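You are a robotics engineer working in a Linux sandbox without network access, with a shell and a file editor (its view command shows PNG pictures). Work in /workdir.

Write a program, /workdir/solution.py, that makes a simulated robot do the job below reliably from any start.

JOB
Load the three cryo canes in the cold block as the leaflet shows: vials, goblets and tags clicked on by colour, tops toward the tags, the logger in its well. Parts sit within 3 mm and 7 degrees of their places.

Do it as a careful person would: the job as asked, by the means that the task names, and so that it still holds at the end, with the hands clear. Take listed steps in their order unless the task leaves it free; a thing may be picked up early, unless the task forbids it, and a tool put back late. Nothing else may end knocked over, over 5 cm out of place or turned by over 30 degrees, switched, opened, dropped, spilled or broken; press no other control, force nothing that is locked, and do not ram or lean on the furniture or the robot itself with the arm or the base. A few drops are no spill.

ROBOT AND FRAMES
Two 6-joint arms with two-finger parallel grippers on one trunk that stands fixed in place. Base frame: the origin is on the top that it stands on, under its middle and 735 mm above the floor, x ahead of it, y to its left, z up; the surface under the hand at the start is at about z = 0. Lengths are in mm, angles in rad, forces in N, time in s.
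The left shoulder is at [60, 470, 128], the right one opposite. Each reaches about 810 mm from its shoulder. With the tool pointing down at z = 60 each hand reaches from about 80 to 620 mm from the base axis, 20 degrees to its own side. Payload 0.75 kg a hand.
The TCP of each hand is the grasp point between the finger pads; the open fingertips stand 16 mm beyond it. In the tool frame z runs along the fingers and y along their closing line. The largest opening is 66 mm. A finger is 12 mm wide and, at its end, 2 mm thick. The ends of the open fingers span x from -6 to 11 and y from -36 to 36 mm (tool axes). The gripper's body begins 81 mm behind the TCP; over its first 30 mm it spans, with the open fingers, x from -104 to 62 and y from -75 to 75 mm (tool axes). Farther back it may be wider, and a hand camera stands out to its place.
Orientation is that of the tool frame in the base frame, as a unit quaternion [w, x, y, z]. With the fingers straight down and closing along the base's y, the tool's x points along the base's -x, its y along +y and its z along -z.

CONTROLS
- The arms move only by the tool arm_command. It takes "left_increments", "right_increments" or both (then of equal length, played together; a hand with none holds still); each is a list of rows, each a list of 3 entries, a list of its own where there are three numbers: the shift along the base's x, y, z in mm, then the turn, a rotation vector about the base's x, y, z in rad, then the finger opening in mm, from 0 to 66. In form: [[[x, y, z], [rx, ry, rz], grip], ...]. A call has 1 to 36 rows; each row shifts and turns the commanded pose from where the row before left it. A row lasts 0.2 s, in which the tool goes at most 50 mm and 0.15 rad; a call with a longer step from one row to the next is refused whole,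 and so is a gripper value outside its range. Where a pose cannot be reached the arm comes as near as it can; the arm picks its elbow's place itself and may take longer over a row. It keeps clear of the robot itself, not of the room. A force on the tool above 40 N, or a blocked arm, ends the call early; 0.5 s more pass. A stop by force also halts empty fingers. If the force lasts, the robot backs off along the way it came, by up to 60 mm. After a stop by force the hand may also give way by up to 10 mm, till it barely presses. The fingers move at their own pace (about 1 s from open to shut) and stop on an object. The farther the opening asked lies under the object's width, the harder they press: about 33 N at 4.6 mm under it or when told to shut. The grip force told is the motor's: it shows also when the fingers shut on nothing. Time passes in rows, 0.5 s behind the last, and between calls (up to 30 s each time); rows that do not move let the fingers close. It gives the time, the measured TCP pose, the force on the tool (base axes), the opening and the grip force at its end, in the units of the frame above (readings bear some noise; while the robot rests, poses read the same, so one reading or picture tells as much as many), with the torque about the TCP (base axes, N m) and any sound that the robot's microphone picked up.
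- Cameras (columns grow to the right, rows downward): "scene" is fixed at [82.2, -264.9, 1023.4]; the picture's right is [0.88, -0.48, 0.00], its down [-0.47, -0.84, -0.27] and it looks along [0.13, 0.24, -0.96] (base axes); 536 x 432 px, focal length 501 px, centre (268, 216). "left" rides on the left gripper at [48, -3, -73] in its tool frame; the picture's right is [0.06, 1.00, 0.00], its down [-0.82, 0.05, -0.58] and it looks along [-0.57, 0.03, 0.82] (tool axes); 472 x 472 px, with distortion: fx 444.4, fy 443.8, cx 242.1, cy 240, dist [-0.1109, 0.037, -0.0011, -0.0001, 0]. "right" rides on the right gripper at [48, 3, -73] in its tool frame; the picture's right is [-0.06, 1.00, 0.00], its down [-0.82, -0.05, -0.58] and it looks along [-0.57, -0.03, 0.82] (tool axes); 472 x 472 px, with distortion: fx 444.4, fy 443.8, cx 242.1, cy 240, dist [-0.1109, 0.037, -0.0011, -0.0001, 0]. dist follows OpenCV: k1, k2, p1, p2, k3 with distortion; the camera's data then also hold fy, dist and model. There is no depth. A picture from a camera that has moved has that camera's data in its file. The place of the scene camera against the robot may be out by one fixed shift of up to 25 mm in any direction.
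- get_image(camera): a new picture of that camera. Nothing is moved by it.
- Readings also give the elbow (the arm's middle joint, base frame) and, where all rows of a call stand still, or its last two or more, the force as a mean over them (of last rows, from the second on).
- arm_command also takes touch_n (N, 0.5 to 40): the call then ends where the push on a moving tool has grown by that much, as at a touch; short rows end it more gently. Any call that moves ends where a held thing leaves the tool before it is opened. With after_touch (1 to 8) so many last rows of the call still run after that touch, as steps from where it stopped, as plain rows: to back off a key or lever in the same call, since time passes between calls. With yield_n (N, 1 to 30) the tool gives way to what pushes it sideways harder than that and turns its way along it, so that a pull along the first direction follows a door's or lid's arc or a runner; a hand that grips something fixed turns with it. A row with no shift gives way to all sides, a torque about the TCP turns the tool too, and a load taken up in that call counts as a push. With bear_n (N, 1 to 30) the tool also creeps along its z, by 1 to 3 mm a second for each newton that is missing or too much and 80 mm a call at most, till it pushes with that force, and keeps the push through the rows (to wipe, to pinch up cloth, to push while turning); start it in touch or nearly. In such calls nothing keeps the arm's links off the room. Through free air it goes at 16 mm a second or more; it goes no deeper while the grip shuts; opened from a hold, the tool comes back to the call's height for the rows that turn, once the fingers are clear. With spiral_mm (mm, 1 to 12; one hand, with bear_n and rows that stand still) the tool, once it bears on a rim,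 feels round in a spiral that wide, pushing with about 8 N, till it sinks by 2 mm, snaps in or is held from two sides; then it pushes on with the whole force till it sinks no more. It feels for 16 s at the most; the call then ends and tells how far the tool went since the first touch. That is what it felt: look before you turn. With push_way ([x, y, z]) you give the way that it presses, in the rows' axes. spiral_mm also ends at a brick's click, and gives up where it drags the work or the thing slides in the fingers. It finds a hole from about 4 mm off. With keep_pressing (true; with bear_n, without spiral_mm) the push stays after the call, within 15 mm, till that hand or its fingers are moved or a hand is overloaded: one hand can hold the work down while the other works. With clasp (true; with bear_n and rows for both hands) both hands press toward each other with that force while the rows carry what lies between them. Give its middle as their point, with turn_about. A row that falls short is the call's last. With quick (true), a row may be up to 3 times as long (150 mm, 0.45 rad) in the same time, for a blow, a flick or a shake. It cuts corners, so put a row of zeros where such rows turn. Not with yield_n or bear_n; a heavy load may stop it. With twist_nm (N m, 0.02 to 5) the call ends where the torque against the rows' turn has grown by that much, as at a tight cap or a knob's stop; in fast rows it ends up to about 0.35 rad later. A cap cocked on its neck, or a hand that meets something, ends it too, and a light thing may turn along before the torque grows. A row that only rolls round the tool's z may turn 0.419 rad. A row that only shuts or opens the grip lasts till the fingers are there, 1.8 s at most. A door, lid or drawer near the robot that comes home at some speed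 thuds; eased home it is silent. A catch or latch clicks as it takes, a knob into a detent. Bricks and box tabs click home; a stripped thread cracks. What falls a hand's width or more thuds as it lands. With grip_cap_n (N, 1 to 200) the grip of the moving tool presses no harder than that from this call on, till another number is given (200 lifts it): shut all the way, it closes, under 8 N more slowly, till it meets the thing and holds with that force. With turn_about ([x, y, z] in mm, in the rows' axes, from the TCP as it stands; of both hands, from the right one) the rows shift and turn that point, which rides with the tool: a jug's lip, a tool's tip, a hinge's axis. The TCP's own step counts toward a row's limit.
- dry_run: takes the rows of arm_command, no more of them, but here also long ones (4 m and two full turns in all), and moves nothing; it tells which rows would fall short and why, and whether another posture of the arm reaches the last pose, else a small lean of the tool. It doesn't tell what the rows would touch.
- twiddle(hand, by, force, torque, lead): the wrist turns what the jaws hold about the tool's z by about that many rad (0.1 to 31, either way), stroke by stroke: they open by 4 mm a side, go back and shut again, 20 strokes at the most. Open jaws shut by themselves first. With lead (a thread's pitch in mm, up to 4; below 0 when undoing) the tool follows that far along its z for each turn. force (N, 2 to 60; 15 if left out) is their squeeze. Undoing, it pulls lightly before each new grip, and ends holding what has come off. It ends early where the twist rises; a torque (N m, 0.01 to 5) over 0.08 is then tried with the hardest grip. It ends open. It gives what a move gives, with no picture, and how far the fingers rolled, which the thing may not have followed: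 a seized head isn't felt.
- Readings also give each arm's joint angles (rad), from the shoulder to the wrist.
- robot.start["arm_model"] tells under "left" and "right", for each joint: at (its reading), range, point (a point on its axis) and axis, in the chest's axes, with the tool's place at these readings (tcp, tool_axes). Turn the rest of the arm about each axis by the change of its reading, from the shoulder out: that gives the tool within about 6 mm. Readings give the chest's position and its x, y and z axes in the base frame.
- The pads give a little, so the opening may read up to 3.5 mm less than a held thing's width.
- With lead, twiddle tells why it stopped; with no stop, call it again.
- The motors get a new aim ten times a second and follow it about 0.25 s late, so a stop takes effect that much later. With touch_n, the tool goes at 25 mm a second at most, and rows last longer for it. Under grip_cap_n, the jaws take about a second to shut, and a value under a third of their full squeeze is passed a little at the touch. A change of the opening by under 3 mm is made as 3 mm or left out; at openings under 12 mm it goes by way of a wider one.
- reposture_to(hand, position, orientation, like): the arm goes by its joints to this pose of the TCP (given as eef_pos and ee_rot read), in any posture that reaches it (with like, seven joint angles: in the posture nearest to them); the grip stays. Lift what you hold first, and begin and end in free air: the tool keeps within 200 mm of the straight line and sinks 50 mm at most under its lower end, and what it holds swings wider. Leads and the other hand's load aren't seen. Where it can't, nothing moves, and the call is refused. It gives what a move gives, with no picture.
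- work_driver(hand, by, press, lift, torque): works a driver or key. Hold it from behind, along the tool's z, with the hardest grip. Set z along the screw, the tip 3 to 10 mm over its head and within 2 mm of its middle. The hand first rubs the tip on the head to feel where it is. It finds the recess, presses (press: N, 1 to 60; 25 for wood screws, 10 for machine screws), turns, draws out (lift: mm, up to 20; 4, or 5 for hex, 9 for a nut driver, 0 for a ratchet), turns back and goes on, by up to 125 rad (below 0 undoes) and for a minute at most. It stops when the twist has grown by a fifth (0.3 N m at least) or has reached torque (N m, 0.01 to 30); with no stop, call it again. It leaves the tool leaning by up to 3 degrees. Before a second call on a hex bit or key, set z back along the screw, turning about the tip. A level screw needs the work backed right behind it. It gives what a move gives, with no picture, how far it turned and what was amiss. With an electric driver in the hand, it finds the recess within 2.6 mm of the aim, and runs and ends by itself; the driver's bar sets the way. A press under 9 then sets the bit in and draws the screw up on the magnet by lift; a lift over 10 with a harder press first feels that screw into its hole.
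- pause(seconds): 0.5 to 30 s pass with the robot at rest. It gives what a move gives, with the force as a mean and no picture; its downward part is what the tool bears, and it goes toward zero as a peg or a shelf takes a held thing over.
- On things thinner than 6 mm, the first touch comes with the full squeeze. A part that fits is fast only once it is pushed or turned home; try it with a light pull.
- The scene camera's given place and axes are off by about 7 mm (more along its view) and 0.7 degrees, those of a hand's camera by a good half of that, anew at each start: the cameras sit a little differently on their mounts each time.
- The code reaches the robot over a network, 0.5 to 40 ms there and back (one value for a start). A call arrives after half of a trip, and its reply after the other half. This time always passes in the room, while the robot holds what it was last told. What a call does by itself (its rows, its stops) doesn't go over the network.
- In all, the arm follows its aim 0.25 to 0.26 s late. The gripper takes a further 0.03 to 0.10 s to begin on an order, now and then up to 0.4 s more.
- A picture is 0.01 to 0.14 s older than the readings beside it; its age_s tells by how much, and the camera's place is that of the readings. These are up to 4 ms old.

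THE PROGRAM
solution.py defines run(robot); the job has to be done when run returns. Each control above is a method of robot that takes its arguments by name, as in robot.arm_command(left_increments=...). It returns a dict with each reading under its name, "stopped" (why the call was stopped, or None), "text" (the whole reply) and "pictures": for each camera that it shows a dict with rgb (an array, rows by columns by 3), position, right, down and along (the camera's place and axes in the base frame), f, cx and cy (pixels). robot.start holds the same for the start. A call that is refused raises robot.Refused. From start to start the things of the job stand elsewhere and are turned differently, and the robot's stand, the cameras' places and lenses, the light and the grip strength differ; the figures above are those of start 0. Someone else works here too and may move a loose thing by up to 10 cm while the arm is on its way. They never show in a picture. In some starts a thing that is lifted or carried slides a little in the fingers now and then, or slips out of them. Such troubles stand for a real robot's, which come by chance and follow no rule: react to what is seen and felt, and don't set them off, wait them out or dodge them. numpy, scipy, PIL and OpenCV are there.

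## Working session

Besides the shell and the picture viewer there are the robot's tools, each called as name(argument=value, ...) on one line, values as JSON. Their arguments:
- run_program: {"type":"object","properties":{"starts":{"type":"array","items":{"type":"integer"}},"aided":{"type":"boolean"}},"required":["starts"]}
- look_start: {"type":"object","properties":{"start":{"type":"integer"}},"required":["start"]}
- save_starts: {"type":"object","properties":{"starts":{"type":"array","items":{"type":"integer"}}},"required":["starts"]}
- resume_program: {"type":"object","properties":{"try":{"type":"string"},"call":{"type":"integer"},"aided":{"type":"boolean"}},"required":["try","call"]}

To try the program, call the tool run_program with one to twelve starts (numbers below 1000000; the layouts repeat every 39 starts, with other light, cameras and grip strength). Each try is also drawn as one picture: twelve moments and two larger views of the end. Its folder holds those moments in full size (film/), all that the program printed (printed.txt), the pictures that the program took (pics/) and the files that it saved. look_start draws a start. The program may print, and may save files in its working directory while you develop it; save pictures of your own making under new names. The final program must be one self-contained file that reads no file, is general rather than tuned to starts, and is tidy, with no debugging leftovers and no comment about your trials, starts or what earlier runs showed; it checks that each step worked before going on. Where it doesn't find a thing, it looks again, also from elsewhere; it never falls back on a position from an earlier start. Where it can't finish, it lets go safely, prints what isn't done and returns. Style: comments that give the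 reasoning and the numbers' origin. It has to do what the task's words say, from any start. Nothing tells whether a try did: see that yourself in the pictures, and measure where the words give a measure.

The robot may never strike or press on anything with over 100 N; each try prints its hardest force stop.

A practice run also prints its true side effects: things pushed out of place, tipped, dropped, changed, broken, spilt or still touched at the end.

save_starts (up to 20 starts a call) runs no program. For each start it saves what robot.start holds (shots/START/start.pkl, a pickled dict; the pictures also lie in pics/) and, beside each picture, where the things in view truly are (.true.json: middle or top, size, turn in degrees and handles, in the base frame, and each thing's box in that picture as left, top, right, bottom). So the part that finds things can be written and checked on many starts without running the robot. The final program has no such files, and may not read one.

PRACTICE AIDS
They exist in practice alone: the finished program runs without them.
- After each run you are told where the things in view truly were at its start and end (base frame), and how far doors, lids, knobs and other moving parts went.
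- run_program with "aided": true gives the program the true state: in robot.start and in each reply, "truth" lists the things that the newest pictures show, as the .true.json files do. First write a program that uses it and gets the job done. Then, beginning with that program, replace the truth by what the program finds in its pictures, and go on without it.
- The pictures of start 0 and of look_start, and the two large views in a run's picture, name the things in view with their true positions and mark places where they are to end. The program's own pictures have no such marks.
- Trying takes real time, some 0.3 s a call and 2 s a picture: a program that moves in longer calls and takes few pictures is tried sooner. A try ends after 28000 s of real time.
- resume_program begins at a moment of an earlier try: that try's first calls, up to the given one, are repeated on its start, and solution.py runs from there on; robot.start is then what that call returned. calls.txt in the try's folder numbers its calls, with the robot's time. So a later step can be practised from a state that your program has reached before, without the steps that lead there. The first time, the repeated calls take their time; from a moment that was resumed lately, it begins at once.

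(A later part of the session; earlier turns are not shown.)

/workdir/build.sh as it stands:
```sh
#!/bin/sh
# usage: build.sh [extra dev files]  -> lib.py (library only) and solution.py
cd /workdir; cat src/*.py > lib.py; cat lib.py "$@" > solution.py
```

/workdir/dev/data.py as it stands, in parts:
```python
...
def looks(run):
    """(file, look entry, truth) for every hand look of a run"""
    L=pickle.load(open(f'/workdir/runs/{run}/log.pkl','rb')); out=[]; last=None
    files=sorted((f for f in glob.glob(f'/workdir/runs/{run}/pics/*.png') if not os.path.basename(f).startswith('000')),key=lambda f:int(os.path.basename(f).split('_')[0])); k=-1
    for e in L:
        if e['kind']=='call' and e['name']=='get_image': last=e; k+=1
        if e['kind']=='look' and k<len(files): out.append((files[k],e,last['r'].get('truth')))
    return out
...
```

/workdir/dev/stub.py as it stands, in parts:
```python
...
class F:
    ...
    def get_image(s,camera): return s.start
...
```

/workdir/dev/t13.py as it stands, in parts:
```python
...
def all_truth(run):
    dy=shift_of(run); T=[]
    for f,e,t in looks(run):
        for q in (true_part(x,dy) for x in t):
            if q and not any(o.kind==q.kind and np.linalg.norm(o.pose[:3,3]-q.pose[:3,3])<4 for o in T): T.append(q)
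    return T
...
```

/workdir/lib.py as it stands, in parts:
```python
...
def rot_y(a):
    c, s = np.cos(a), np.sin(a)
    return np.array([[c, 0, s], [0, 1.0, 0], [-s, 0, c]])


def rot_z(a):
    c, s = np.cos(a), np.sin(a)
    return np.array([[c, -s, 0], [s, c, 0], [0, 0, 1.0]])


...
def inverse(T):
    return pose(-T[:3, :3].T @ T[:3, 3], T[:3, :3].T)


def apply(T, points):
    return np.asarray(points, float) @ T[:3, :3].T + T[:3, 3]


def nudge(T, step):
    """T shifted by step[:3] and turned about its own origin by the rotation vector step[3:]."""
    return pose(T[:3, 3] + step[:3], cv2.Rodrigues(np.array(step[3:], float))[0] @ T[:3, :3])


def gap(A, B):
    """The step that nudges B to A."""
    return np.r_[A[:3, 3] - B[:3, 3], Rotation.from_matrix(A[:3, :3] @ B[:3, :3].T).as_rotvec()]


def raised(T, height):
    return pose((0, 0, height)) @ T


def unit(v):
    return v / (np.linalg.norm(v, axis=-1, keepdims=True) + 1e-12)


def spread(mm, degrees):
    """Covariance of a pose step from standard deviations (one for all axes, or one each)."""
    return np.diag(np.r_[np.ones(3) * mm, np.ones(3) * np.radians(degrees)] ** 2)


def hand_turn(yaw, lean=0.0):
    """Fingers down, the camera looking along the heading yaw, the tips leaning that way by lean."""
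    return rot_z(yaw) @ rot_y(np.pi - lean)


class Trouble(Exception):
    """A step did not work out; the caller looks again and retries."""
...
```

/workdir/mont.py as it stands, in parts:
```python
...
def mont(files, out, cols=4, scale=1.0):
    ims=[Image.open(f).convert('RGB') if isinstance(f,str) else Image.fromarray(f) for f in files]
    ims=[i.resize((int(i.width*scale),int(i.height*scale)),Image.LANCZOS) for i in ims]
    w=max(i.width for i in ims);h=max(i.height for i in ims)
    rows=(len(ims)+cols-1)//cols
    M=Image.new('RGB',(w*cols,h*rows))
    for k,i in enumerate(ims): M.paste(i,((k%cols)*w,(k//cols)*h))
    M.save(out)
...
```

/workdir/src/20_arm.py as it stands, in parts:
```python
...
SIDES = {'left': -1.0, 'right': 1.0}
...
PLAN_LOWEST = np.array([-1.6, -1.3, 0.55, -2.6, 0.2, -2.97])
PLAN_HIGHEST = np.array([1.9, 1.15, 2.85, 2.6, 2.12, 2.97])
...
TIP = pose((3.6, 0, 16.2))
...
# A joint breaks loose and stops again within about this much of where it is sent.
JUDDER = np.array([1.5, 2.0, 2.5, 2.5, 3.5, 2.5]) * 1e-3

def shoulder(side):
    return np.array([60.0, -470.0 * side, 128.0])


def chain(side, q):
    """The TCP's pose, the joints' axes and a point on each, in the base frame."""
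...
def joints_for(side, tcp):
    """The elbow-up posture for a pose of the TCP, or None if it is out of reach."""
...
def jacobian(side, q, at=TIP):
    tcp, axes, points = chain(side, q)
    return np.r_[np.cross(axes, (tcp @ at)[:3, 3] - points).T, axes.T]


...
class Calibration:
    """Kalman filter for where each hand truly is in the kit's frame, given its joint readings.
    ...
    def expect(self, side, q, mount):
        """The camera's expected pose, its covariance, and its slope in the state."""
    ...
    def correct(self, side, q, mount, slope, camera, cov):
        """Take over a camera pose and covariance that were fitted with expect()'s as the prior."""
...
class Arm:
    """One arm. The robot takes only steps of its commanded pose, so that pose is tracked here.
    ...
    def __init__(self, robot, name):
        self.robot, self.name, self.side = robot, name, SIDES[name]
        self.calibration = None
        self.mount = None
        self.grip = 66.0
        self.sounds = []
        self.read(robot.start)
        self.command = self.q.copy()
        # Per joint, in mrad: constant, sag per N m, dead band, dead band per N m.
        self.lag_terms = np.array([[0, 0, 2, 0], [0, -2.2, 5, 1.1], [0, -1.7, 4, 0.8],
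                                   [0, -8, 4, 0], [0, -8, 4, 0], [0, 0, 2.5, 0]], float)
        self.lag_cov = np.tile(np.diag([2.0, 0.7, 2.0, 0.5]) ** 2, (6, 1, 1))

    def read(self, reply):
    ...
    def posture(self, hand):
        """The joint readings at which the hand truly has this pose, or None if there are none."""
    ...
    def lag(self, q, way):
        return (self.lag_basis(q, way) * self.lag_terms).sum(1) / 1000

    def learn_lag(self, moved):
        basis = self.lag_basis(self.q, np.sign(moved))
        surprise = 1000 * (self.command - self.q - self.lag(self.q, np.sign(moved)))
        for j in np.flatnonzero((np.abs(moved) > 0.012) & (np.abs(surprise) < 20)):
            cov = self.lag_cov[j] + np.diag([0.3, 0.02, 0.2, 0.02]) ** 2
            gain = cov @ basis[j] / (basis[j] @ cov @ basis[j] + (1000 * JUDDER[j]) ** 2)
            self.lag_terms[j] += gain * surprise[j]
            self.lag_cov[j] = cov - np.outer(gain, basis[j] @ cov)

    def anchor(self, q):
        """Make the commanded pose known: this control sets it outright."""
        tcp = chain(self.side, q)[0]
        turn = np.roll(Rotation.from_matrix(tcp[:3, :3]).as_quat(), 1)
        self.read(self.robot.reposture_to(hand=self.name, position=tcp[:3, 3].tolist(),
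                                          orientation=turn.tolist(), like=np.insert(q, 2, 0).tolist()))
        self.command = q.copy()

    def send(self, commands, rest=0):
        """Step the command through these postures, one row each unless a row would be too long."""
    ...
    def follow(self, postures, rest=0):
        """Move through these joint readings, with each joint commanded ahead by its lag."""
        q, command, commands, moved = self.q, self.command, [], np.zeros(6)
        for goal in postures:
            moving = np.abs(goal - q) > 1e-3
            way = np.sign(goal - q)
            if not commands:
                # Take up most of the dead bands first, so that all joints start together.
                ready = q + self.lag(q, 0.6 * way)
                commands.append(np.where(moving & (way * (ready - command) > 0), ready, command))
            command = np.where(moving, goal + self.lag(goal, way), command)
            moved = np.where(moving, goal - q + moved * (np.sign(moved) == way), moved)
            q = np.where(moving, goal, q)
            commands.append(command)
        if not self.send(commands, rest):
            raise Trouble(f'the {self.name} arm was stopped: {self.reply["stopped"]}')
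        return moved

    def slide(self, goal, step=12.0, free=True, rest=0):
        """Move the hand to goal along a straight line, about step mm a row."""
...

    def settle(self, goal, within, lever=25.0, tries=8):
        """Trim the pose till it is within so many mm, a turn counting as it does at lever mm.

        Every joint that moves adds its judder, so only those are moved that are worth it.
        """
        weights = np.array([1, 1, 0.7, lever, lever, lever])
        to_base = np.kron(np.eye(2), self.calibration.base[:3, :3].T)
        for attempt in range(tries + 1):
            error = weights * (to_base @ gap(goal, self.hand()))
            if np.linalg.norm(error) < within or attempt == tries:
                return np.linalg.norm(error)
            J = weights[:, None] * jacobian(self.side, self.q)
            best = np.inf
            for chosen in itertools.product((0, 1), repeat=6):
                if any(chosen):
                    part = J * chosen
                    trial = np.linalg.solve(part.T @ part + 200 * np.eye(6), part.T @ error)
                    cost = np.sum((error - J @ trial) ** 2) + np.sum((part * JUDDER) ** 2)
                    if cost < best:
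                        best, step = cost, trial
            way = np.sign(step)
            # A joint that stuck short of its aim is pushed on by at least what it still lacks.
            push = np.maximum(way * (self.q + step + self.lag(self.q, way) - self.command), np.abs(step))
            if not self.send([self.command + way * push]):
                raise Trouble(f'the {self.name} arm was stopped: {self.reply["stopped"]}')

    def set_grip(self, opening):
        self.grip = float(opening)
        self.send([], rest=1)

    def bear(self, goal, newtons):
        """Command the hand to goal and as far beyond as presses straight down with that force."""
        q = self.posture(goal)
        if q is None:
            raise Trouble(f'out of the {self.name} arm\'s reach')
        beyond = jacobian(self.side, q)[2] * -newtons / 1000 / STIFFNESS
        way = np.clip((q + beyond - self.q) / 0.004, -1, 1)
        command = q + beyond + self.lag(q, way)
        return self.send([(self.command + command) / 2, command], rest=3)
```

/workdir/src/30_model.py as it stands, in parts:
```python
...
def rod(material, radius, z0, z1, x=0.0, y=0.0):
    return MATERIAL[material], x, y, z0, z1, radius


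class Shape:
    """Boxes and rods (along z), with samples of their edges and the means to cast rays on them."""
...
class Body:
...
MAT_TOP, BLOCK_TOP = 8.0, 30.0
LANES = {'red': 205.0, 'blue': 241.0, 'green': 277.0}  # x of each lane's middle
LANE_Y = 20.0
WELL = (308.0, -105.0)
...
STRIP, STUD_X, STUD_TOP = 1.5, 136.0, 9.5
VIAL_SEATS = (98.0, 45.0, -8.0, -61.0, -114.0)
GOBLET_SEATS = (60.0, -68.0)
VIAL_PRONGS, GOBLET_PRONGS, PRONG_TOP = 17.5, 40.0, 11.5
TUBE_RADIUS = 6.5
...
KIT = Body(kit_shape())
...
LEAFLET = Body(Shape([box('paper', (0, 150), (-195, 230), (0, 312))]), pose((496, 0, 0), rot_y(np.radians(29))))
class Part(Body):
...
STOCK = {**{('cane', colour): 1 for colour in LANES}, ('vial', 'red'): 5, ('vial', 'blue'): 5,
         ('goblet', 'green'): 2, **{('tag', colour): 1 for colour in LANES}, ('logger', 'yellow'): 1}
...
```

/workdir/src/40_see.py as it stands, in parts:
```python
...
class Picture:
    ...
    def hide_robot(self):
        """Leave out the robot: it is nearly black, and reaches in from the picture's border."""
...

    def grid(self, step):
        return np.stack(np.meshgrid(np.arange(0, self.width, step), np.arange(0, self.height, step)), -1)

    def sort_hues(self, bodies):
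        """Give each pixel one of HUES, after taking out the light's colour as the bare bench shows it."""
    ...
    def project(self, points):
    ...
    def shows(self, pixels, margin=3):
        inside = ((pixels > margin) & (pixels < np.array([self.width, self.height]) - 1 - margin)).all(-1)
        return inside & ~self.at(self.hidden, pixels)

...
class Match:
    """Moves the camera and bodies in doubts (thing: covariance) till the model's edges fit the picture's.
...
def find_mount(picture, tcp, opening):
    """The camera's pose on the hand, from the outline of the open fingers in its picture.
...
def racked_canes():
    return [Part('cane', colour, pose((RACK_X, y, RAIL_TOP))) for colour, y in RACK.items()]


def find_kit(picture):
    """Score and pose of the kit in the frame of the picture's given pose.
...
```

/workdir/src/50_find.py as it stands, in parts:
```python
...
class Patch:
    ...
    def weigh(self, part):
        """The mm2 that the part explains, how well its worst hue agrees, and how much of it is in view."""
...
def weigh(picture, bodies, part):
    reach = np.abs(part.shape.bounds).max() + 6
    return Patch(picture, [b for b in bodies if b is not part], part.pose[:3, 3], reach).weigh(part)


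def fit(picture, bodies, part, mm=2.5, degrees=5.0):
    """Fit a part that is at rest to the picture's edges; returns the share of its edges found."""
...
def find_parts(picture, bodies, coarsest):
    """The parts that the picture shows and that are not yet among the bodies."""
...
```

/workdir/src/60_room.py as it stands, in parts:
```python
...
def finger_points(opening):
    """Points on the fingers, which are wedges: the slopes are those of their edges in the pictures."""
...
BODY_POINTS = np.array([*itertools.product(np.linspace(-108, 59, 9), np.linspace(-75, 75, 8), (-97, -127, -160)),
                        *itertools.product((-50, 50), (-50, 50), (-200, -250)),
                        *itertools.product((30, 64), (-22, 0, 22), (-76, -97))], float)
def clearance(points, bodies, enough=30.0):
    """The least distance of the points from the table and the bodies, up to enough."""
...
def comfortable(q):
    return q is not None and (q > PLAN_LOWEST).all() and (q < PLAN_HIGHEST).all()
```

```bash
cd /workdir && export OMP_NUM_THREADS=1 OPENBLAS_NUM_THREADS=1 && grep -n "stop\|sound" runs/005_start1/printed.txt | head -5; python - <<'EOF'
import pickle
for run in ('008_start1','006_start1','005_start1','004_start1'):
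    try: L=pickle.load(open(f'runs/{run}/log.pkl','rb'))
    except Exception as e: print(run,e); continue
    n=0
    for e in L:
        r=e.get('r',e) if isinstance(e,dict) else None
        if r and r.get('stopped') and n<1: print(run,[k for k in r],r['text'][:900]); n+=1
EOF
python - <<'EOF'
s=open('/workdir/src/20_arm.py').read()
a=s.index("    def settle("); b=s.index("    def set_grip")
s=s[:a]+'''    def settle(self, goal, points, within, tries=10, height=0.2):
        """Trim the pose till these points of the hand's frame are within so many mm of their aims.

        Their height counts only by the given share. Every joint that moves adds its judder, so
        only those are moved that are worth it.
        """
        weights = np.tile([1, 1, height], len(points)) / np.sqrt(len(points))
        for attempt in range(tries + 1):
            here = apply(self.hand(), points)
            error = np.r_[weights * (apply(goal, points) - here).ravel(), 12 * gap(goal, self.hand())[3:]]
            if np.linalg.norm(error) < within or attempt == tries:
                return np.linalg.norm(error)
            turn = self.calibration.base[:3, :3]
            J = np.r_[weights[:, None] * np.concatenate([turn @ jacobian(self.side, self.q, TIP @ pose(point))[:3]
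                                                         for point in points]),
                      12 * turn @ jacobian(self.side, self.q)[3:]]
            best = np.inf
            for chosen in itertools.product((0, 1), repeat=6):
                if any(chosen):
                    part = J * chosen
                    trial = np.linalg.solve(part.T @ part + 1000 * np.eye(6), part.T @ error)
                    cost = np.sum((error - J @ trial) ** 2) + 0.5 * np.sum((part * JUDDER) ** 2) + 1000 * trial @ trial
                    if cost < best:
                        best, step = cost, trial
            way = np.sign(step)
            # A joint that stuck short of its aim is pushed on by at least what it still lacks.
            push = np.maximum(way * (self.q + step + self.lag(self.q, way) - self.command), np.abs(step))
            self.send([self.command + way * push])

'''+s[b:]
s=s.replace("""                self.command = self.q.copy()
                return False
        self.command = last
        return True
""","""                self.command = self.q.copy()
                raise Trouble(f'the {self.name} arm was stopped: {self.reply["stopped"]}')
        self.command = last
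""").replace("""        if not self.send(commands, rest):
            raise Trouble(f'the {self.name} arm was stopped: {self.reply["stopped"]}')
""","        self.send(commands, rest)\n").replace("        return self.send([(self.command + command) / 2, command], rest=3)","        self.send([(self.command + command) / 2, command], rest=3)")
s=s.replace("JUDDER = np.array([1.5, 2.0, 2.5, 2.5, 3.5, 2.5]) * 1e-3","JUDDER = np.array([2.4, 2.6, 3.0, 2.7, 3.6, 3.5]) * 1e-3")
s=s.replace("""np.array([[0, 0, 2, 0], [0, -2.2, 5, 1.1], [0, -1.7, 4, 0.8],
                                   [0, -8, 4, 0], [0, -8, 4, 0], [0, 0, 2.5, 0]], float)""","""np.array([[0, 0, 3, 0], [0, -2.2, 5.5, 1.1], [0, -1.7, 4.5, 0.8],
                                   [0, -8, 2.2, 0], [0, -8, 3.5, 0], [0, 0, 2.5, 0]], float)""")
s=s.replace("np.diag([2.0, 0.7, 2.0, 0.5]) ** 2","np.diag([1.5, 0.7, 0.8, 0.25]) ** 2").replace("np.diag([0.3, 0.02, 0.2, 0.02]) ** 2","np.diag([0.15, 0.02, 0.05, 0.01]) ** 2")
s=s.replace("        self.sounds = []\n","        self.load = None  # the part in the fingers\n        self.hold = None  # its pose in the hand's frame\n")
open('/workdir/src/20_arm.py','w').write(s)
s=open('/workdir/src/40_see.py').read()
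s=s.replace('''    def grid(self, step):''','''    def cover(self, points, margin):
        """The pixels within so many of the convex outline of these points."""
        mask = np.zeros((self.height, self.width), np.uint8)
        cv2.fillConvexPoly(mask, cv2.convexHull(np.rint(self.project(points)).astype(np.int32)), 1)
        return cv2.dilate(mask, np.ones((2 * margin + 1,) * 2, np.uint8)) > 0

    def grid(self, step):''')
open('/workdir/src/40_see.py','w').write(s)
EOF
cat >> src/60_room.py <<'EOF'


def outline_points(part):
    """Points over a part's surface, in its own frame."""
    return part.shape.edges(np.array([300.0, 0, 0]))[::3, :3]


def robot_feet(base):
    """The arms' feet and the pole between them, as the scene pictures show them."""
    rods = [rod('black', 42, 0, 900)]
    for side in SIDES.values():
        rods += [rod('black', 105, 0, 25, *shoulder(side)[:2]), rod('black', 60, 0, 190, *shoulder(side)[:2])]
    return Body(Shape(rods=rods), base)


# ---------------------------------------------------------------- ways to hold a part

def twins(part, at):
    """The poses that are as good as this one, and that leave the part's y axis level."""
    if part.kind == 'cane':
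        return [at]
    step = 20 if abs(at[2, 2]) > 0.7 else 180
    return [at @ pose(turn=rot_z(roll)) for roll in np.radians(np.arange(0, 360, step))]


def rolled_like(part, at, like):
    """The pose at, rolled about a round part's axis to come nearest to the pose like."""
    y = at[:3, :3].T @ like[:3, 1]
    return at if part.kind == 'cane' else at @ pose(turn=rot_z(np.arctan2(-y[0], y[1])))


def grips(part):
    """Poses of the hand in the part's frame, each with a cost."""
    if part.kind == 'cane':
        # The lane's rims leave no room beside the strip, so a cane is held by a pair of prongs.
        prongs = [x + a * GOBLET_PRONGS for x in GOBLET_SEATS for a in (-1, 1)] if part.colour == 'green' else \
                 [x + a * VIAL_PRONGS for x in VIAL_SEATS for a in (-1, 1)]
        return [(pose((x, 0, 5.5 + 5 * abs(np.sin(lean))), hand_turn(yaw, lean)), abs(x) / 25)
                for x in prongs if abs(x) < 45 for yaw in (0, np.pi) for lean in np.radians(range(-24, 25, 8))]
    middle, reach = {'vial': (0, 18), 'goblet': (0, 33), 'tag': (0, 0), 'logger': (9, 9)}[part.kind]
    return [(pose((0, 0, middle + shift), hand_turn(0, lean)) @ pose((0, 0, 3)), abs(shift) / 9)
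            for shift in range(-reach, reach + 1, 3) for lean in np.radians(np.arange(-180, 180, 7.5))]
EOF
cat > src/70_bench.py <<'EOF'


# ---------------------------------------------------------------- what lies where

class Seat:
    """Where a part is to end: a pose in the kit's frame, or in the frame of another seat's part."""

    def __init__(self, kind, colour, at, on=None):
        self.kind, self.colour, self.at, self.on = kind, colour, at, on
        self.part = None

    def __str__(self):
        return str(Part(self.kind, self.colour, self.at))

    @property
    def pose(self):
        return self.at if self.on is None else self.on.part.pose @ self.at


def leaflet_steps():
    """The seats, in the leaflet's order."""
    canes = {colour: Seat('cane', colour, pose((x, LANE_Y, BLOCK_TOP), rot_z(np.pi / 2)))
             for colour, x in LANES.items()}
    tubes = [Seat(kind, colour, pose((x, 0, STRIP + TUBE_RADIUS), rot_y(np.pi / 2)), canes[colour])
             for kind, colour, xs in (('vial', 'red', VIAL_SEATS), ('vial', 'blue', VIAL_SEATS),
                                      ('goblet', 'green', GOBLET_SEATS)) for x in xs]
    tags = [Seat('tag', colour, pose((STUD_X, 0, STRIP + 7)), cane) for colour, cane in canes.items()]
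    return [*canes.values(), *tubes, *tags, Seat('logger', 'yellow', pose((*WELL, BLOCK_TOP + 23)))]


CELLS = np.array([(x, y, MAT_TOP) for x in range(60, 601, 20) for y in range(-560, 561, 20)], float)


class Bench:
    """The parts known so far. Every hand picture brings them and the arms' calibration up to date."""

    def __init__(self, robot, calibration):
        self.robot, self.calibration = robot, calibration
        self.parts = racked_canes()
        self.unseen = np.ones(len(CELLS), bool)

    def bodies(self, without=None):
        return [KIT, LEAFLET] + [part for part in self.parts if part is not without]

    def obstacles(self, without=None):
        return self.bodies(without) + [robot_feet(nudge(self.calibration.base, self.calibration.state[:6]))]

    def loose(self, kind, colour):
        return [part for part in self.parts if (part.kind, part.colour, part.seat) == (kind, colour, None)]

    def look(self, arm, focus=None):
        """Take a hand picture and learn from it; returns it, with located set if the kit was matched."""
        picture = Picture(self.robot.get_image(camera=arm.name)['pictures'][arm.name])
        expected, doubt, slope = self.calibration.expect(arm.side, arm.q, arm.mount)
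        picture.pose = expected.copy()
        self.mask(picture, arm)
        steady = [KIT] + [part for part in self.parts if part.seat or part.grain == np.inf]
        picture.located = False
        for boldness in (1, 1, 4):
            picture.pose = expected.copy()
            match = Match(picture, self.with_load(arm, picture), steady, {picture: boldness * doubt})
            if match.score > 0.55 and match.count > 25:
                self.calibration.correct(arm.side, arm.q, arm.mount, slope, picture.pose, match.cov[picture])
                picture.located = True
                break
        else:
            picture.pose = expected
        bodies = self.with_load(arm, picture)
        picture.sort_hues(bodies)
        if arm.load:
            self.fit_load(picture, arm, bodies)
        if picture.located or np.trace(doubt[:3, :3]) < 50:
            self.update(picture, arm, focus)
        return picture

    def with_load(self, arm, picture):
        if not arm.load:
            return self.bodies()
        arm.load.pose = picture.pose @ inverse(arm.mount) @ arm.hold
        return self.bodies() + [arm.load]

    def mask(self, picture, arm):
        """Hide the robot in the picture, but not the logger, which is as black."""
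        picture.hide_robot()
        for body in self.with_load(arm, picture)[2:]:
            if body.kind == 'logger' and (body.pose[:3, 3] - picture.pose[:3, 3]) @ picture.pose[:3, 2] > 50:
                picture.hidden &= ~picture.cover(apply(body.pose, outline_points(body)), 14)
        for finger in np.split(finger_points(arm.opening), 2):
            picture.hidden |= picture.cover(apply(picture.pose @ inverse(arm.mount), finger[finger[:, 2] > -50]), 3)

    def fit_load(self, picture, arm, bodies):
        """Measure how the part sits in the fingers. They centre it, but it can slide and pitch between them."""
        hand, load = picture.pose @ inverse(arm.mount), arm.load
        turn = np.kron(np.eye(2), hand[:3, :3])
        for boldness in (1, 9):
            doubt = spread((2 * boldness ** 0.5, 0.4, 1.5 * boldness ** 0.5), (1.0, 2.5 * boldness ** 0.5, 1.0))
            load.pose = hand @ arm.hold
            for share in (1, 0.3):
                match = Match(picture, bodies, [load], {load: share * turn @ doubt @ turn.T})
            picture.load_score = match.score * (weigh(picture, bodies, load)[1] > 0.5)
            if picture.load_score > 0.55:
                arm.hold = inverse(hand) @ rolled_like(load, load.pose, hand @ arm.hold)
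                break
        load.pose = hand @ arm.hold

    def update(self, picture, arm, focus):
        """Refit or forget the loose parts in view, and add the ones that are new."""
        load = [arm.load] if arm.load else []
        for part in [part for part in self.parts if not part.seat]:
            grain, bodies = picture.grain(part.pose[:3, 3]), self.bodies() + load
            if grain > COARSEST or (part.pose[:3, 3] - picture.pose[:3, 3]) @ picture.pose[:3, 2] < 40:
                continue
            _, agree, in_view = weigh(picture, bodies, part)
            if in_view > {'cane': 0.25, 'goblet': 0.4}.get(part.kind, 0.6):
                if part is focus or agree < 0.7 or grain < 0.7 * part.grain:
                    edges = fit(picture, bodies, part)
                    if edges < 0.25 or weigh(picture, bodies, part)[1] < 0.5:
                        self.forget(part)
        for part in find_parts(picture, self.bodies() + load, COARSEST):
            alike = [other for other in self.parts + load if other.shape is part.shape]
            stale = [other for other in alike if not other.seat and other not in load]
            if len(alike) >= STOCK[part.kind, part.colour]:
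                if not stale:
                    continue
                # One too many: the nearest of its kind must have been moved here.
                self.parts.remove(min(stale, key=lambda other: np.linalg.norm(other.pose[:3, 3] - part.pose[:3, 3])))
            self.parts.append(part)
        around = CELLS[:, None] + 22 * np.array([[1, 0, 0], [-1, 0, 0], [0, 1, 0], [0, -1, 0], [0, 0, 1]])
        offsets = CELLS - picture.pose[:3, 3]
        self.unseen &= ~(picture.shows(picture.project(around)).all(1) & (unit(offsets) @ picture.pose[:3, 2] > 0.75)
                         & (np.linalg.norm(offsets, axis=1) < 0.9 * COARSEST * picture.focal[0]))

    def forget(self, part):
        """The part is no longer where it was, so what lies round there has to be looked at anew."""
        if part in self.parts:
            self.parts.remove(part)
        self.unseen |= np.linalg.norm(CELLS[:, :2] - part.pose[:2, 3], axis=1) < 160
EOF
sed -i 's/^WORK_AREA = .*/&\nCOARSEST = 1.0  # mm per pixel at which a part can still be told/' src/50_find.py
cat > src/80_job.py <<'EOF'


# ---------------------------------------------------------------- the job

CARRY = 64.0  # the lowest point of hand and load travels above the standing logger, the tallest part
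SUPPLY = {'cane': (325, -225), 'vial': (314, 290), 'goblet': (325, -340), 'tag': (400, 130), 'logger': (410, -90)}
# Height over its seat at which a part cannot yet touch: that of rim, prongs, stud or well, and 2.5 mm.
ENTRY = {'cane': 5.5, 'vial': 10.5, 'goblet': 10.5, 'tag': 10.5, 'logger': 14.0}


class Plan:
    """An arm, its grip and opening, and the part's poses at which it is taken and put down."""

    def __init__(self, cost, arm, grip, opening, start, end):
        self.cost, self.arm, self.grip, self.opening, self.start, self.end = cost, arm, grip, opening, start, end


class Job:
    def __init__(self, robot):
        self.robot = robot
        self.arms = [Arm(robot, name) for name in SIDES]
        self.seats = leaflet_steps()
        self.bench, self.busy = None, None

    # -------- getting ready

    def prepare(self):
        for arm in self.arms:
            picture = Picture(self.robot.start['pictures'][arm.name])
            arm.mount = find_mount(picture, chain(arm.side, arm.q)[0], arm.opening)[1]
        for arm in self.arms:
            arm.anchor(self.parking(arm))
        scene = Picture(self.robot.get_image(camera='scene')['pictures']['scene'])
        scene.hide_robot()
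        score, kit = find_kit(scene)
        calibration = Calibration(inverse(kit), spread((14, 14, 2), (0.15, 0.15, 0.7)))
        self.bench = Bench(self.robot, calibration)
        for arm in self.arms:
            arm.calibration = calibration
        # Each arm first sees its end of the block from well above, which brings it to about 1 mm.
        for arm, y in zip(self.arms, (160, -160)):
            for x in (260, 380):
                self.view(np.array([x, y, MAT_TOP]), [arm])

    @staticmethod
    def parking(arm):
        return joints_for(arm.side, pose((300, shoulder(arm.side)[1], 230), hand_turn(0)))

    # -------- moving about

    def hull(self, arm, opening=None):
        """Points of the hand and its load, in the hand's frame."""
        points = [finger_points(arm.opening if opening is None else opening), BODY_POINTS]
        return np.concatenate(points + ([apply(arm.hold, outline_points(arm.load))] if arm.load else []))

    def lifted(self, arm, hand, level=CARRY):
        """The hand's pose raised so that nothing of it is lower than that level."""
        return raised(hand, max(0.0, level - apply(hand, self.hull(arm))[:, 2].min()))

    def route(self, arm, goal):
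        """Postures that lead to the goal and keep clear of everything, or None."""
        start, end, hull, obstacles = arm.hand(), arm.posture(goal), self.hull(arm), self.bench.obstacles()
        if end is None:
            return None
        count = int(max(np.linalg.norm(gap(goal, start)[:3]) / 35, np.abs(end - arm.q).max() / 0.11)) + 2
        shares = (1 - np.cos(np.linspace(0, np.pi, int(1.3 * count) + 1)[1:])) / 2
        root = apply(arm.calibration.base, shoulder(arm.side))
        for rise, tuck in ((0, 0), (25, 0), (0, 50), (50, 50), (50, 120), (120, 120)):
            postures = []
            for share in shares:
                hand = arm.hand(arm.q + share * (end - arm.q))
                bow = np.sin(np.pi * share)
                hand[2, 3] = start[2, 3] + share * (goal[2, 3] - start[2, 3])
                hand = raised(self.lifted(arm, hand), rise * bow)
                hand[:2, 3] += tuck * bow * unit(root[:2] - hand[:2, 3])
                postures.append(arm.posture(hand))
                if postures[-1] is None or clearance(apply(hand, hull), obstacles, 20) < 4 + 8 * bow:
                    break
            else:
                return postures
        return None

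    def travel(self, arm, goal):
        """Rise to the carrying height and go to a pose at least as high; the other arm makes way first."""
        if self.busy not in (None, arm):
            self.park(self.busy)
        self.busy = arm
        self.rise(arm)
        postures = self.route(arm, goal)
        if postures is None:
            raise Trouble(f'no free way for the {arm.name} arm')
        arm.follow(postures)

    def rise(self, arm):
        above = self.lifted(arm, arm.hand())
        if above[2, 3] > arm.hand()[2, 3] + 3:
            arm.slide(above)

    def park(self, arm):
        self.travel(arm, arm.hand(self.parking(arm)))
        self.busy = None

    # -------- searching

    def view(self, point, arms, distance=290.0):
        """Look at a point from as nearly above as one of the arms can; returns whether one could."""
        for arm in sorted(arms, key=lambda arm: np.linalg.norm(apply(arm.calibration.base, shoulder(arm.side)) - point)):
            away = point - apply(arm.calibration.base, shoulder(arm.side))
            for lean, turn in itertools.product((-25, -12, 0, 15, 30), (0, 40, -40, 90, -90, 150, -150)):
                hand = pose(turn=hand_turn(np.arctan2(away[1], away[0]) + np.radians(turn), np.radians(lean)))
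                camera = hand @ arm.mount
                hand[:3, 3] = point - camera[:3, 3] - distance * camera[:3, 2]
                if (comfortable(arm.posture(hand))
                        and clearance(apply(hand, self.hull(arm, 66)), self.bench.obstacles()) > 25):
                    arm.grip = 66.0
                    self.travel(arm, hand)
                    self.bench.look(arm)
                    return True
        return False

    def search(self, kind, colour, near):
        """Look over the bench, outward from near, till a loose part of this kind is known."""
        distances = np.linalg.norm(CELLS[:, :2] - near, axis=1)
        for sweep in range(2):
            while self.bench.unseen.any() and not self.bench.loose(kind, colour):
                wanted = self.bench.unseen * np.exp(-distances / 80)
                apart = np.linalg.norm(CELLS[:, None] - CELLS[self.bench.unseen], axis=2)
                point = CELLS[((apart < 75) @ wanted[self.bench.unseen] * self.bench.unseen).argmax()]
                self.view(point, self.arms, (290.0, 230.0)[sweep])
                self.bench.unseen &= np.linalg.norm(CELLS - point, axis=1) > 45
            if self.bench.loose(kind, colour):
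                return
            self.bench.unseen[:] = True
        raise Trouble('it was not found')

    # -------- planning

    def pose_cost(self, arm, hand, openings, obstacles):
        """Cost of a hand's pose at a part, and the best of the openings there; inf if it won't do."""
        postures = [arm.posture(hand), arm.posture(raised(hand, max(20.0, CARRY + 15 - hand[2, 3])))]
        if not all(comfortable(q) for q in postures):
            return np.inf, None
        tight = max(np.maximum(0, 1 - np.minimum(q - PLAN_LOWEST, PLAN_HIGHEST - q) / 0.3).sum() for q in postures)
        if min(clearance(apply(raised(hand, up), BODY_POINTS), obstacles) for up in (0, 40)) < 8:
            return np.inf, None
        best = np.inf, None
        for extra, opening in openings:
            points = apply(hand, finger_points(opening))
            if clearance(points, obstacles, 3) > 0.3:
                # With the fingers a little higher, what counts is the room beside them, not that under them.
                room = min(clearance(points + [0, 0, up], obstacles, 4) for up in (1.5, 15))
                best = min(best, (tight + extra + 0.35 * (4 - room) ** 2, opening), key=lambda b: b[0])
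        return best

    def plan(self, part, goals, arms):
        """The cheapest way for one of the arms to take the part to one of the goals, or None."""
        width, obstacles = 2 * part.radius, self.bench.obstacles(part)
        wide = [(0, width + 13), (0.5, width + 9), (1.5, width + 6)]

        def lean_cost(hand):
            return (np.degrees(np.arccos(np.clip(-hand[2, 2], -1, 1))) / 16) ** 2

        def best_twin(arm, poses, grip, openings):
            root = apply(arm.calibration.base, shoulder(arm.side))
            options = []
            for at in poses:
                hand = at @ grip
                if hand[2, 2] < -0.6:
                    # Of equals, take the one in which the camera looks away from the shoulder.
                    facing = unit(hand[:2, 3] - root[:2]) @ hand[:2, 0]
                    options.append((lean_cost(hand) + 0.15 * (1 + facing), at))
            best = np.inf, None, None
            for floor, at in sorted(options, key=lambda option: option[0]):
                if floor < best[0]:
                    cost, opening = self.pose_cost(arm, at @ grip, openings, obstacles)
                    best = min(best, (floor + cost, at, opening), key=lambda b: b[0])
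            return best

        starts, ends = twins(part, part.pose), [at for goal in goals for at in twins(part, goal)]
        ranked = []
        for grip, cost in grips(part):
            leans = [min(lean_cost(at @ grip) for at in poses[:2] + poses[-2:]) for poses in (starts, ends)]
            if max(leans) < 11:
                ranked.append((cost + sum(leans), cost, grip))
        best = None
        for floor, cost, grip in sorted(ranked, key=lambda r: r[0]):
            for arm in arms:
                if best is None or floor < best.cost:
                    take, start, opening = best_twin(arm, starts, grip, wide)
                    if take < np.inf:
                        put, end, _ = best_twin(arm, ends, grip, [(0, width + 2)])
                        total = cost + take + put + 0.3 * (arm is not self.busy)
                        if total < (best.cost if best else np.inf):
                            best = Plan(total, arm, grip, opening, start, end)
        return best

    # -------- taking a part and putting it down

    def take(self, part, plan):
        arm = plan.arm

        def aim():
            if part not in self.bench.parts:
                raise Trouble('it is no longer where it was')
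            start = rolled_like(part, part.pose, plan.start)
            if np.linalg.norm(gap(start, plan.start) * [1, 1, 1, 25, 25, 25]) > 8:
                raise Trouble('it lies otherwise than it seemed')
            return start @ plan.grip

        arm.set_grip(plan.opening)
        arm.slide(raised(aim(), 16))
        self.bench.look(arm, part)
        hand = aim()
        jaws = np.array([[-8, 0, 0], [8, 0, 0.0]])
        arm.slide(raised(hand, 9))
        arm.settle(raised(hand, 9), jaws, 1.3)
        arm.slide(hand, step=5)
        arm.settle(hand, jaws, 2.2, tries=3, height=1.6)
        arm.set_grip(0)
        if abs(arm.opening - (2 * part.radius - 1.5)) > 3.5:
            raise Trouble('the fingers did not close on it')
        self.bench.parts.remove(part)
        # The fingers push the part to their middle and turn it square to them.
        hold = inverse(arm.hand()) @ hand @ inverse(plan.grip)
        arm.load, arm.hold = part, pose(hold[:3, 3] * [1, 0, 1], inverse(plan.grip)[:3, :3])
        arm.slide(raised(arm.hand(), 14), step=5)

    def approach(self, part, goals, arms):
        """Go over the part and look at it, till the plan for it holds still."""
        for _ in range(4):
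            plan = self.plan(part, goals, arms)
            if plan is None:
                return None
            hand = plan.start @ plan.grip
            above = self.lifted(plan.arm, hand)
            if part.grain < 0.5 and np.linalg.norm(gap(above, plan.arm.hand()) * [1, 1, 0.3, 40, 40, 40]) < 10:
                return plan
            plan.arm.grip = 66.0
            self.travel(plan.arm, above)
            self.bench.look(plan.arm, part)
            if part not in self.bench.parts:
                raise Trouble('it is no longer where it was')
        raise Trouble('it could not be made out')

    def carry(self, arm, goal):
        """Bring the load to just over its goal, and trim it there by sight."""
        part = arm.load
        axis = np.eye(3)[part.long_axis]
        ends = [axis * end for end in part.shape.bounds[:, part.long_axis]]
        marks = ends[:1] if abs(goal[2, part.long_axis]) > 0.7 else ends
        self.travel(arm, self.lifted(arm, goal @ inverse(arm.hold)))
        self.bench.look(arm)
        arm.slide(raised(goal @ inverse(arm.hold), ENTRY[part.kind] + 1), step=8)
        for _ in range(2):
            self.bench.look(arm)
            arm.settle(raised(goal @ inverse(arm.hold), ENTRY[part.kind]), apply(arm.hold, marks), 0.8)

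    def let_go(self, arm):
        part = arm.load
        part.pose, part.grain = arm.hand() @ arm.hold, 1.0
        arm.load = None
        self.bench.parts.append(part)
        arm.set_grip(2 * part.radius + 6)
        arm.slide(raised(arm.hand(), 15), step=6, free=False)
        self.rise(arm)
        arm.set_grip(66)
        return part
EOF
cat > dev/x1.py <<'EOF'

def truth(robot_reply, part, dy):
    c=[(np.linalg.norm(np.array(x['centre'])-[0,dy,0]-part.pose[:3,3]),x) for x in robot_reply.get('truth') or [] if x['name'].split()[-1]==part.kind]
    if not c: return None
    x=min(c,key=lambda t:t[0])[1]; return np.array(x['centre'])-[0,dy,0], x['yaw'], x['tilt'], x['foot_top_z']
def work(robot):
    job=Job(robot); job.prepare(); dy=round(-job.bench.calibration.base[1,3]/50)*50
    for k in TODO:
        seat=job.seats[k]
        job.search(seat.kind,seat.colour,SUPPLY[seat.kind])
        part=min(job.bench.loose(seat.kind,seat.colour),key=lambda p:np.linalg.norm(p.pose[:2,3]-[314,250]))
        plan=job.approach(part,[seat.pose],job.arms); arm=plan.arm
        say('==',seat,arm.name,round(plan.cost,1),plan.grip[:3,3],plan.opening)
        job.take(part,plan); say('opening',arm.opening)
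        goal=rolled_like(part,seat.pose,plan.end); job.carry(arm,goal)
        hand=goal@inverse(arm.hold); arm.slide(hand,step=3,free=False,rest=2)
        for f in (0,)+FORCES[seat.kind]:
            if f: arm.bear(hand,f)
            txt=arm.reply['text']; F=arm.force; d=gap(arm.hand(),hand)
            job.bench.look(arm)
            say('  f',f,'F',F,'hand',d[:3],'part',gap(part.pose,goal)*[1,1,1,57,57,57],truth(LASTPIC[0],part,dy),[(k,v) for k,v in arm.reply.items() if 'sound' in k or 'hear' in k], [l for l in txt.split('\n') if 'lick' in l or 'ound' in l])
        job.let_go(arm); job.bench.look(arm,part)
        say('  end',gap(rolled_like(part,part.pose,goal),goal)*[1,1,1,57,57,57],part in job.bench.parts,truth(LASTPIC[0],part,dy))
        if part not in job.bench.parts: job.bench.parts.append(part)
        part.seat=seat; seat.part=part
        if seat.kind!='cane': part.pose=seat.pose
TODO=[0,2,3,4,13,15,18]
FORCES={'cane':(4,),'vial':(8,16,26),'goblet':(8,16,26),'tag':(8,16,26),'logger':(5,)}
EOF
cat > dev/wrap.py <<'EOF'

import pickle, time, traceback, sys
np.set_printoptions(precision=1, suppress=True, linewidth=250)
LOG = []; LASTPIC = [None]; NOTES = open('notes.txt', 'w'); CALLS = [0]; CLOCK = [0]
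def say(*a): print(CALLS[0], *a, file=NOTES, flush=True)
class Recorder:
    def __init__(s, robot): s.robot = robot; s.start = robot.start; s.Refused = robot.Refused
    def __getattr__(s, name):
        def call(**k):
            r = getattr(s.robot, name)(**k); CALLS[0] += 1; CLOCK[0] = r.get('clock', CLOCK[0])
            e = {a: b for a, b in r.items() if a != 'pictures'}
            if name == 'get_image': LASTPIC[0] = e
            LOG.append(dict(kind='call', name=name, args=k, r=e, n=CALLS[0]))
            if r.get('stopped'): say('   STOPPED', r['stopped'], '|', r['text'][:400].replace('\n', ' '))
            return r
        return call
_look = Bench.look
def look(self, arm, focus=None):
    before = arm.hand(); known = list(self.parts); p = _look(self, arm, focus)
    LOG.append(dict(kind='look', name=arm.name, pose=p.pose, score=float(p.located), q=arm.q, mount=arm.mount, opening=arm.opening, n=CALLS[0],
                    parts=[(x.kind, x.colour, x.pose.copy(), bool(x.seat)) for x in self.parts], load=arm.load and (arm.load.kind, arm.load.colour, arm.load.pose.copy())))
    say('      look', len([e for e in LOG if e['kind'] == 'look']) - 1, arm.name[0], arm.hand()[:3, 3].round(), '' if p.located else 'UNLOCATED', gap(arm.hand(), before)[:3],
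        *(['hold', round(p.load_score, 2), arm.hold[:3, 3], np.degrees(np.arcsin(arm.hold[:3, arm.load.long_axis]))] if arm.load else []),
        *['+%s%s' % (x, x.pose[:3, 3].round()) for x in self.parts if x not in known], *['-%s%s' % (x, x.pose[:3, 3].round()) for x in known if x not in self.parts])
    return p
Bench.look = look
_settle = Arm.settle
def settle(self, *a, **k):
    n = CALLS[0]; e = _settle(self, *a, **k)
    if CALLS[0] > n: say('      settle', CALLS[0] - n, round(e, 1), gap(self.hand(), a[0])[:3])
    return e
Arm.settle = settle
_work = work if 'work' in globals() else run
def run(robot):
    t = time.time(); c = time.process_time()
    try: _work(Recorder(robot))
    except Exception: traceback.print_exc(file=NOTES); print(traceback.format_exc()[-300:])
    finally:
        NOTES.flush(); pickle.dump(LOG, open('log.pkl', 'wb')); print('real', round(time.time() - t), 'cpu', round(time.process_time() - c), 'calls', CALLS[0], 'clock', round(CLOCK[0]))
EOF
./build.sh dev/x1.py dev/wrap.py; python - <<'EOF'
import sys; sys.path.insert(0,'/workdir/dev')
from t13 import *
import time
class R: pass
r=R(); r.start=pickle.load(open('/workdir/shots/1/start.pkl','rb'))
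job=Job(r); cal=Calibration(np.eye(4),spread(1,.1)); job.bench=Bench(r,cal)
for a in job.arms: a.calibration=cal; a.mount=looks('009_start1')[0][1]['mount']
job.bench.parts=all_truth('009_start1')+[Part('tag','red',pose((349,129,15))),Part('tag','blue',pose((425,157,15))),Part('tag','green',pose((464,131,15)))]
for s in job.seats:
    t=time.time(); part=job.bench.loose(s.kind,s.colour)[0]; p=job.plan(part,[s.pose],job.arms)
    if p: print(s,p.arm.name,round(p.cost,1),p.grip[:3,3],p.opening,np.degrees(np.arccos(-(p.start@p.grip)[2,2])).round(),round(time.time()-t,1))
    else: print(s,None,round(time.time()-t,1))
    part.pose=s.pose; part.seat=s; s.part=part
f,e,_=looks('009_start1')[20]; p=picture(f,e); im=p.rgb.copy()
for finger in np.split(finger_points(66),2): im[p.cover(apply(p.pose@inverse(e['mount']),finger[finger[:,2]>-50]),3),0]+=60
mont([im],'/workdir/v/a.png',1)
EOF
```

```text
27:dict_keys(['stopped', 'text', 'taken', 'truth', 'pictures'])
008_start1 ['stopped', 'text', 'clock', 'left_eef_pos', 'left_ee_rot', 'left_contact_force', 'left_wrist_torque', 'left_opening', 'left_grip_force', 'left_joint angles', 'left_elbow', 'right_eef_pos', 'right_ee_rot', 'right_contact_force', 'right_wrist_torque', 'right_opening', 'right_grip_force', 'right_joint angles', 'right_elbow', "right joints allow a turn about the tool's z of", 'chest position', 'chest axes', 'stopped in row 15 (right hand)', 'truth'] clock: 112.3
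left_eef_pos: [345.4, 359.1, 279.0]
left_ee_rot: [-0.006, 0.0, 1.0, 0.004]
left_contact_force: [0.2, -0.1, 0.4]
left_wrist_torque: [-0.08, -0.09, -0.03]
left_opening: 65.9
left_grip_force: 0.0
left_joint angles: [0.372, -0.155, 0.0, 1.576, -0.002, 1.735, 0.37]
left_elbow: [71.1, 466.1, 434.0]
right_eef_pos: [243.8, -101.9, 42.5]
right_ee_rot: [-0.006, -0.705, 0.709, -0.001]
right_contact_force: [-1.4, -3.2, -0.7]
right_wrist_torque: [0.18, -0.19, 0.0]
right_opening: 0.0
right_grip_force: 24.7
right_joint angles: [1.107, 0.332, 0.0, 1.763, 0.002, 1.059, -0.457]
right_elbow: [129.1, -331.8, 392.0]
right joints allow a turn about the tool's z of: [3.491, -2.443]
chest position: [0.1, 0.0, 128.0]
chest axes: [[1.0, 0.0, 0.0], [0.0, 1.0, 0.0], [0.0, 0.0, 1.0]]
stopped in row 15 (right hand): the force on the tool changed by as much as was asked; the commanded pose now lies on the
005_start1 [Errno 2] No such file or directory: 'runs/005_start1/log.pkl'
004_start1 [Errno 2] No such file or directory: 'runs/004_start1/log.pkl'
red cane right 0.7 [9.5 0.  5.5] 30.1 0.0 0.1
blue cane right 0.7 [9.5 0.  5.5] 30.1 0.0 0.1
green cane right 1.5 [20.   0.   5.5] 30.1 0.0 0.2
red vial left 0.6 [-3.  0. -0.] 25.9052153632747 0.0 0.3
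red vial left 0.6 [-3.  0. -0.] 25.9052153632747 0.0 0.3
red vial left 0.4 [-3.  0. -0.] 25.9052153632747 0.0 0.2
red vial left 0.7 [-3.  0.  3.] 25.9052153632747 0.0 0.4
red vial left 1.5 [-2.97  0.   -0.39] 25.9052153632747 8.0 1.1
blue vial left 0.7 [3. 0. 0.] 25.9052153632747 0.0 0.4
blue vial left 0.4 [-3.  0. -0.] 25.9052153632747 0.0 0.2
blue vial left 0.6 [-3.  0. -0.] 25.9052153632747 0.0 0.3
blue vial left 0.6 [-3.  0. -0.] 25.9052153632747 0.0 0.3
blue vial left 6.0 [-2.97  0.   -0.39] 18.9052153632747 8.0 2.4
green goblet right 2.1 [-2.97  0.    0.39] 25.77474212388188 7.0 1.3
green goblet right 0.4 [3. 0. 0.] 25.77474212388188 0.0 0.2
red tag left 0.3 [ 0.  0. -3.] 28.77972081330263 0.0 0.0
blue tag left 0.3 [ 0.  0. -3.] 28.77972081330263 0.0 0.0
green tag left 0.5 [ 0.  0. -3.] 28.77972081330263 0.0 0.2
logger right 0.5 [0. 0. 6.] 31.0 0.0 0.4
```

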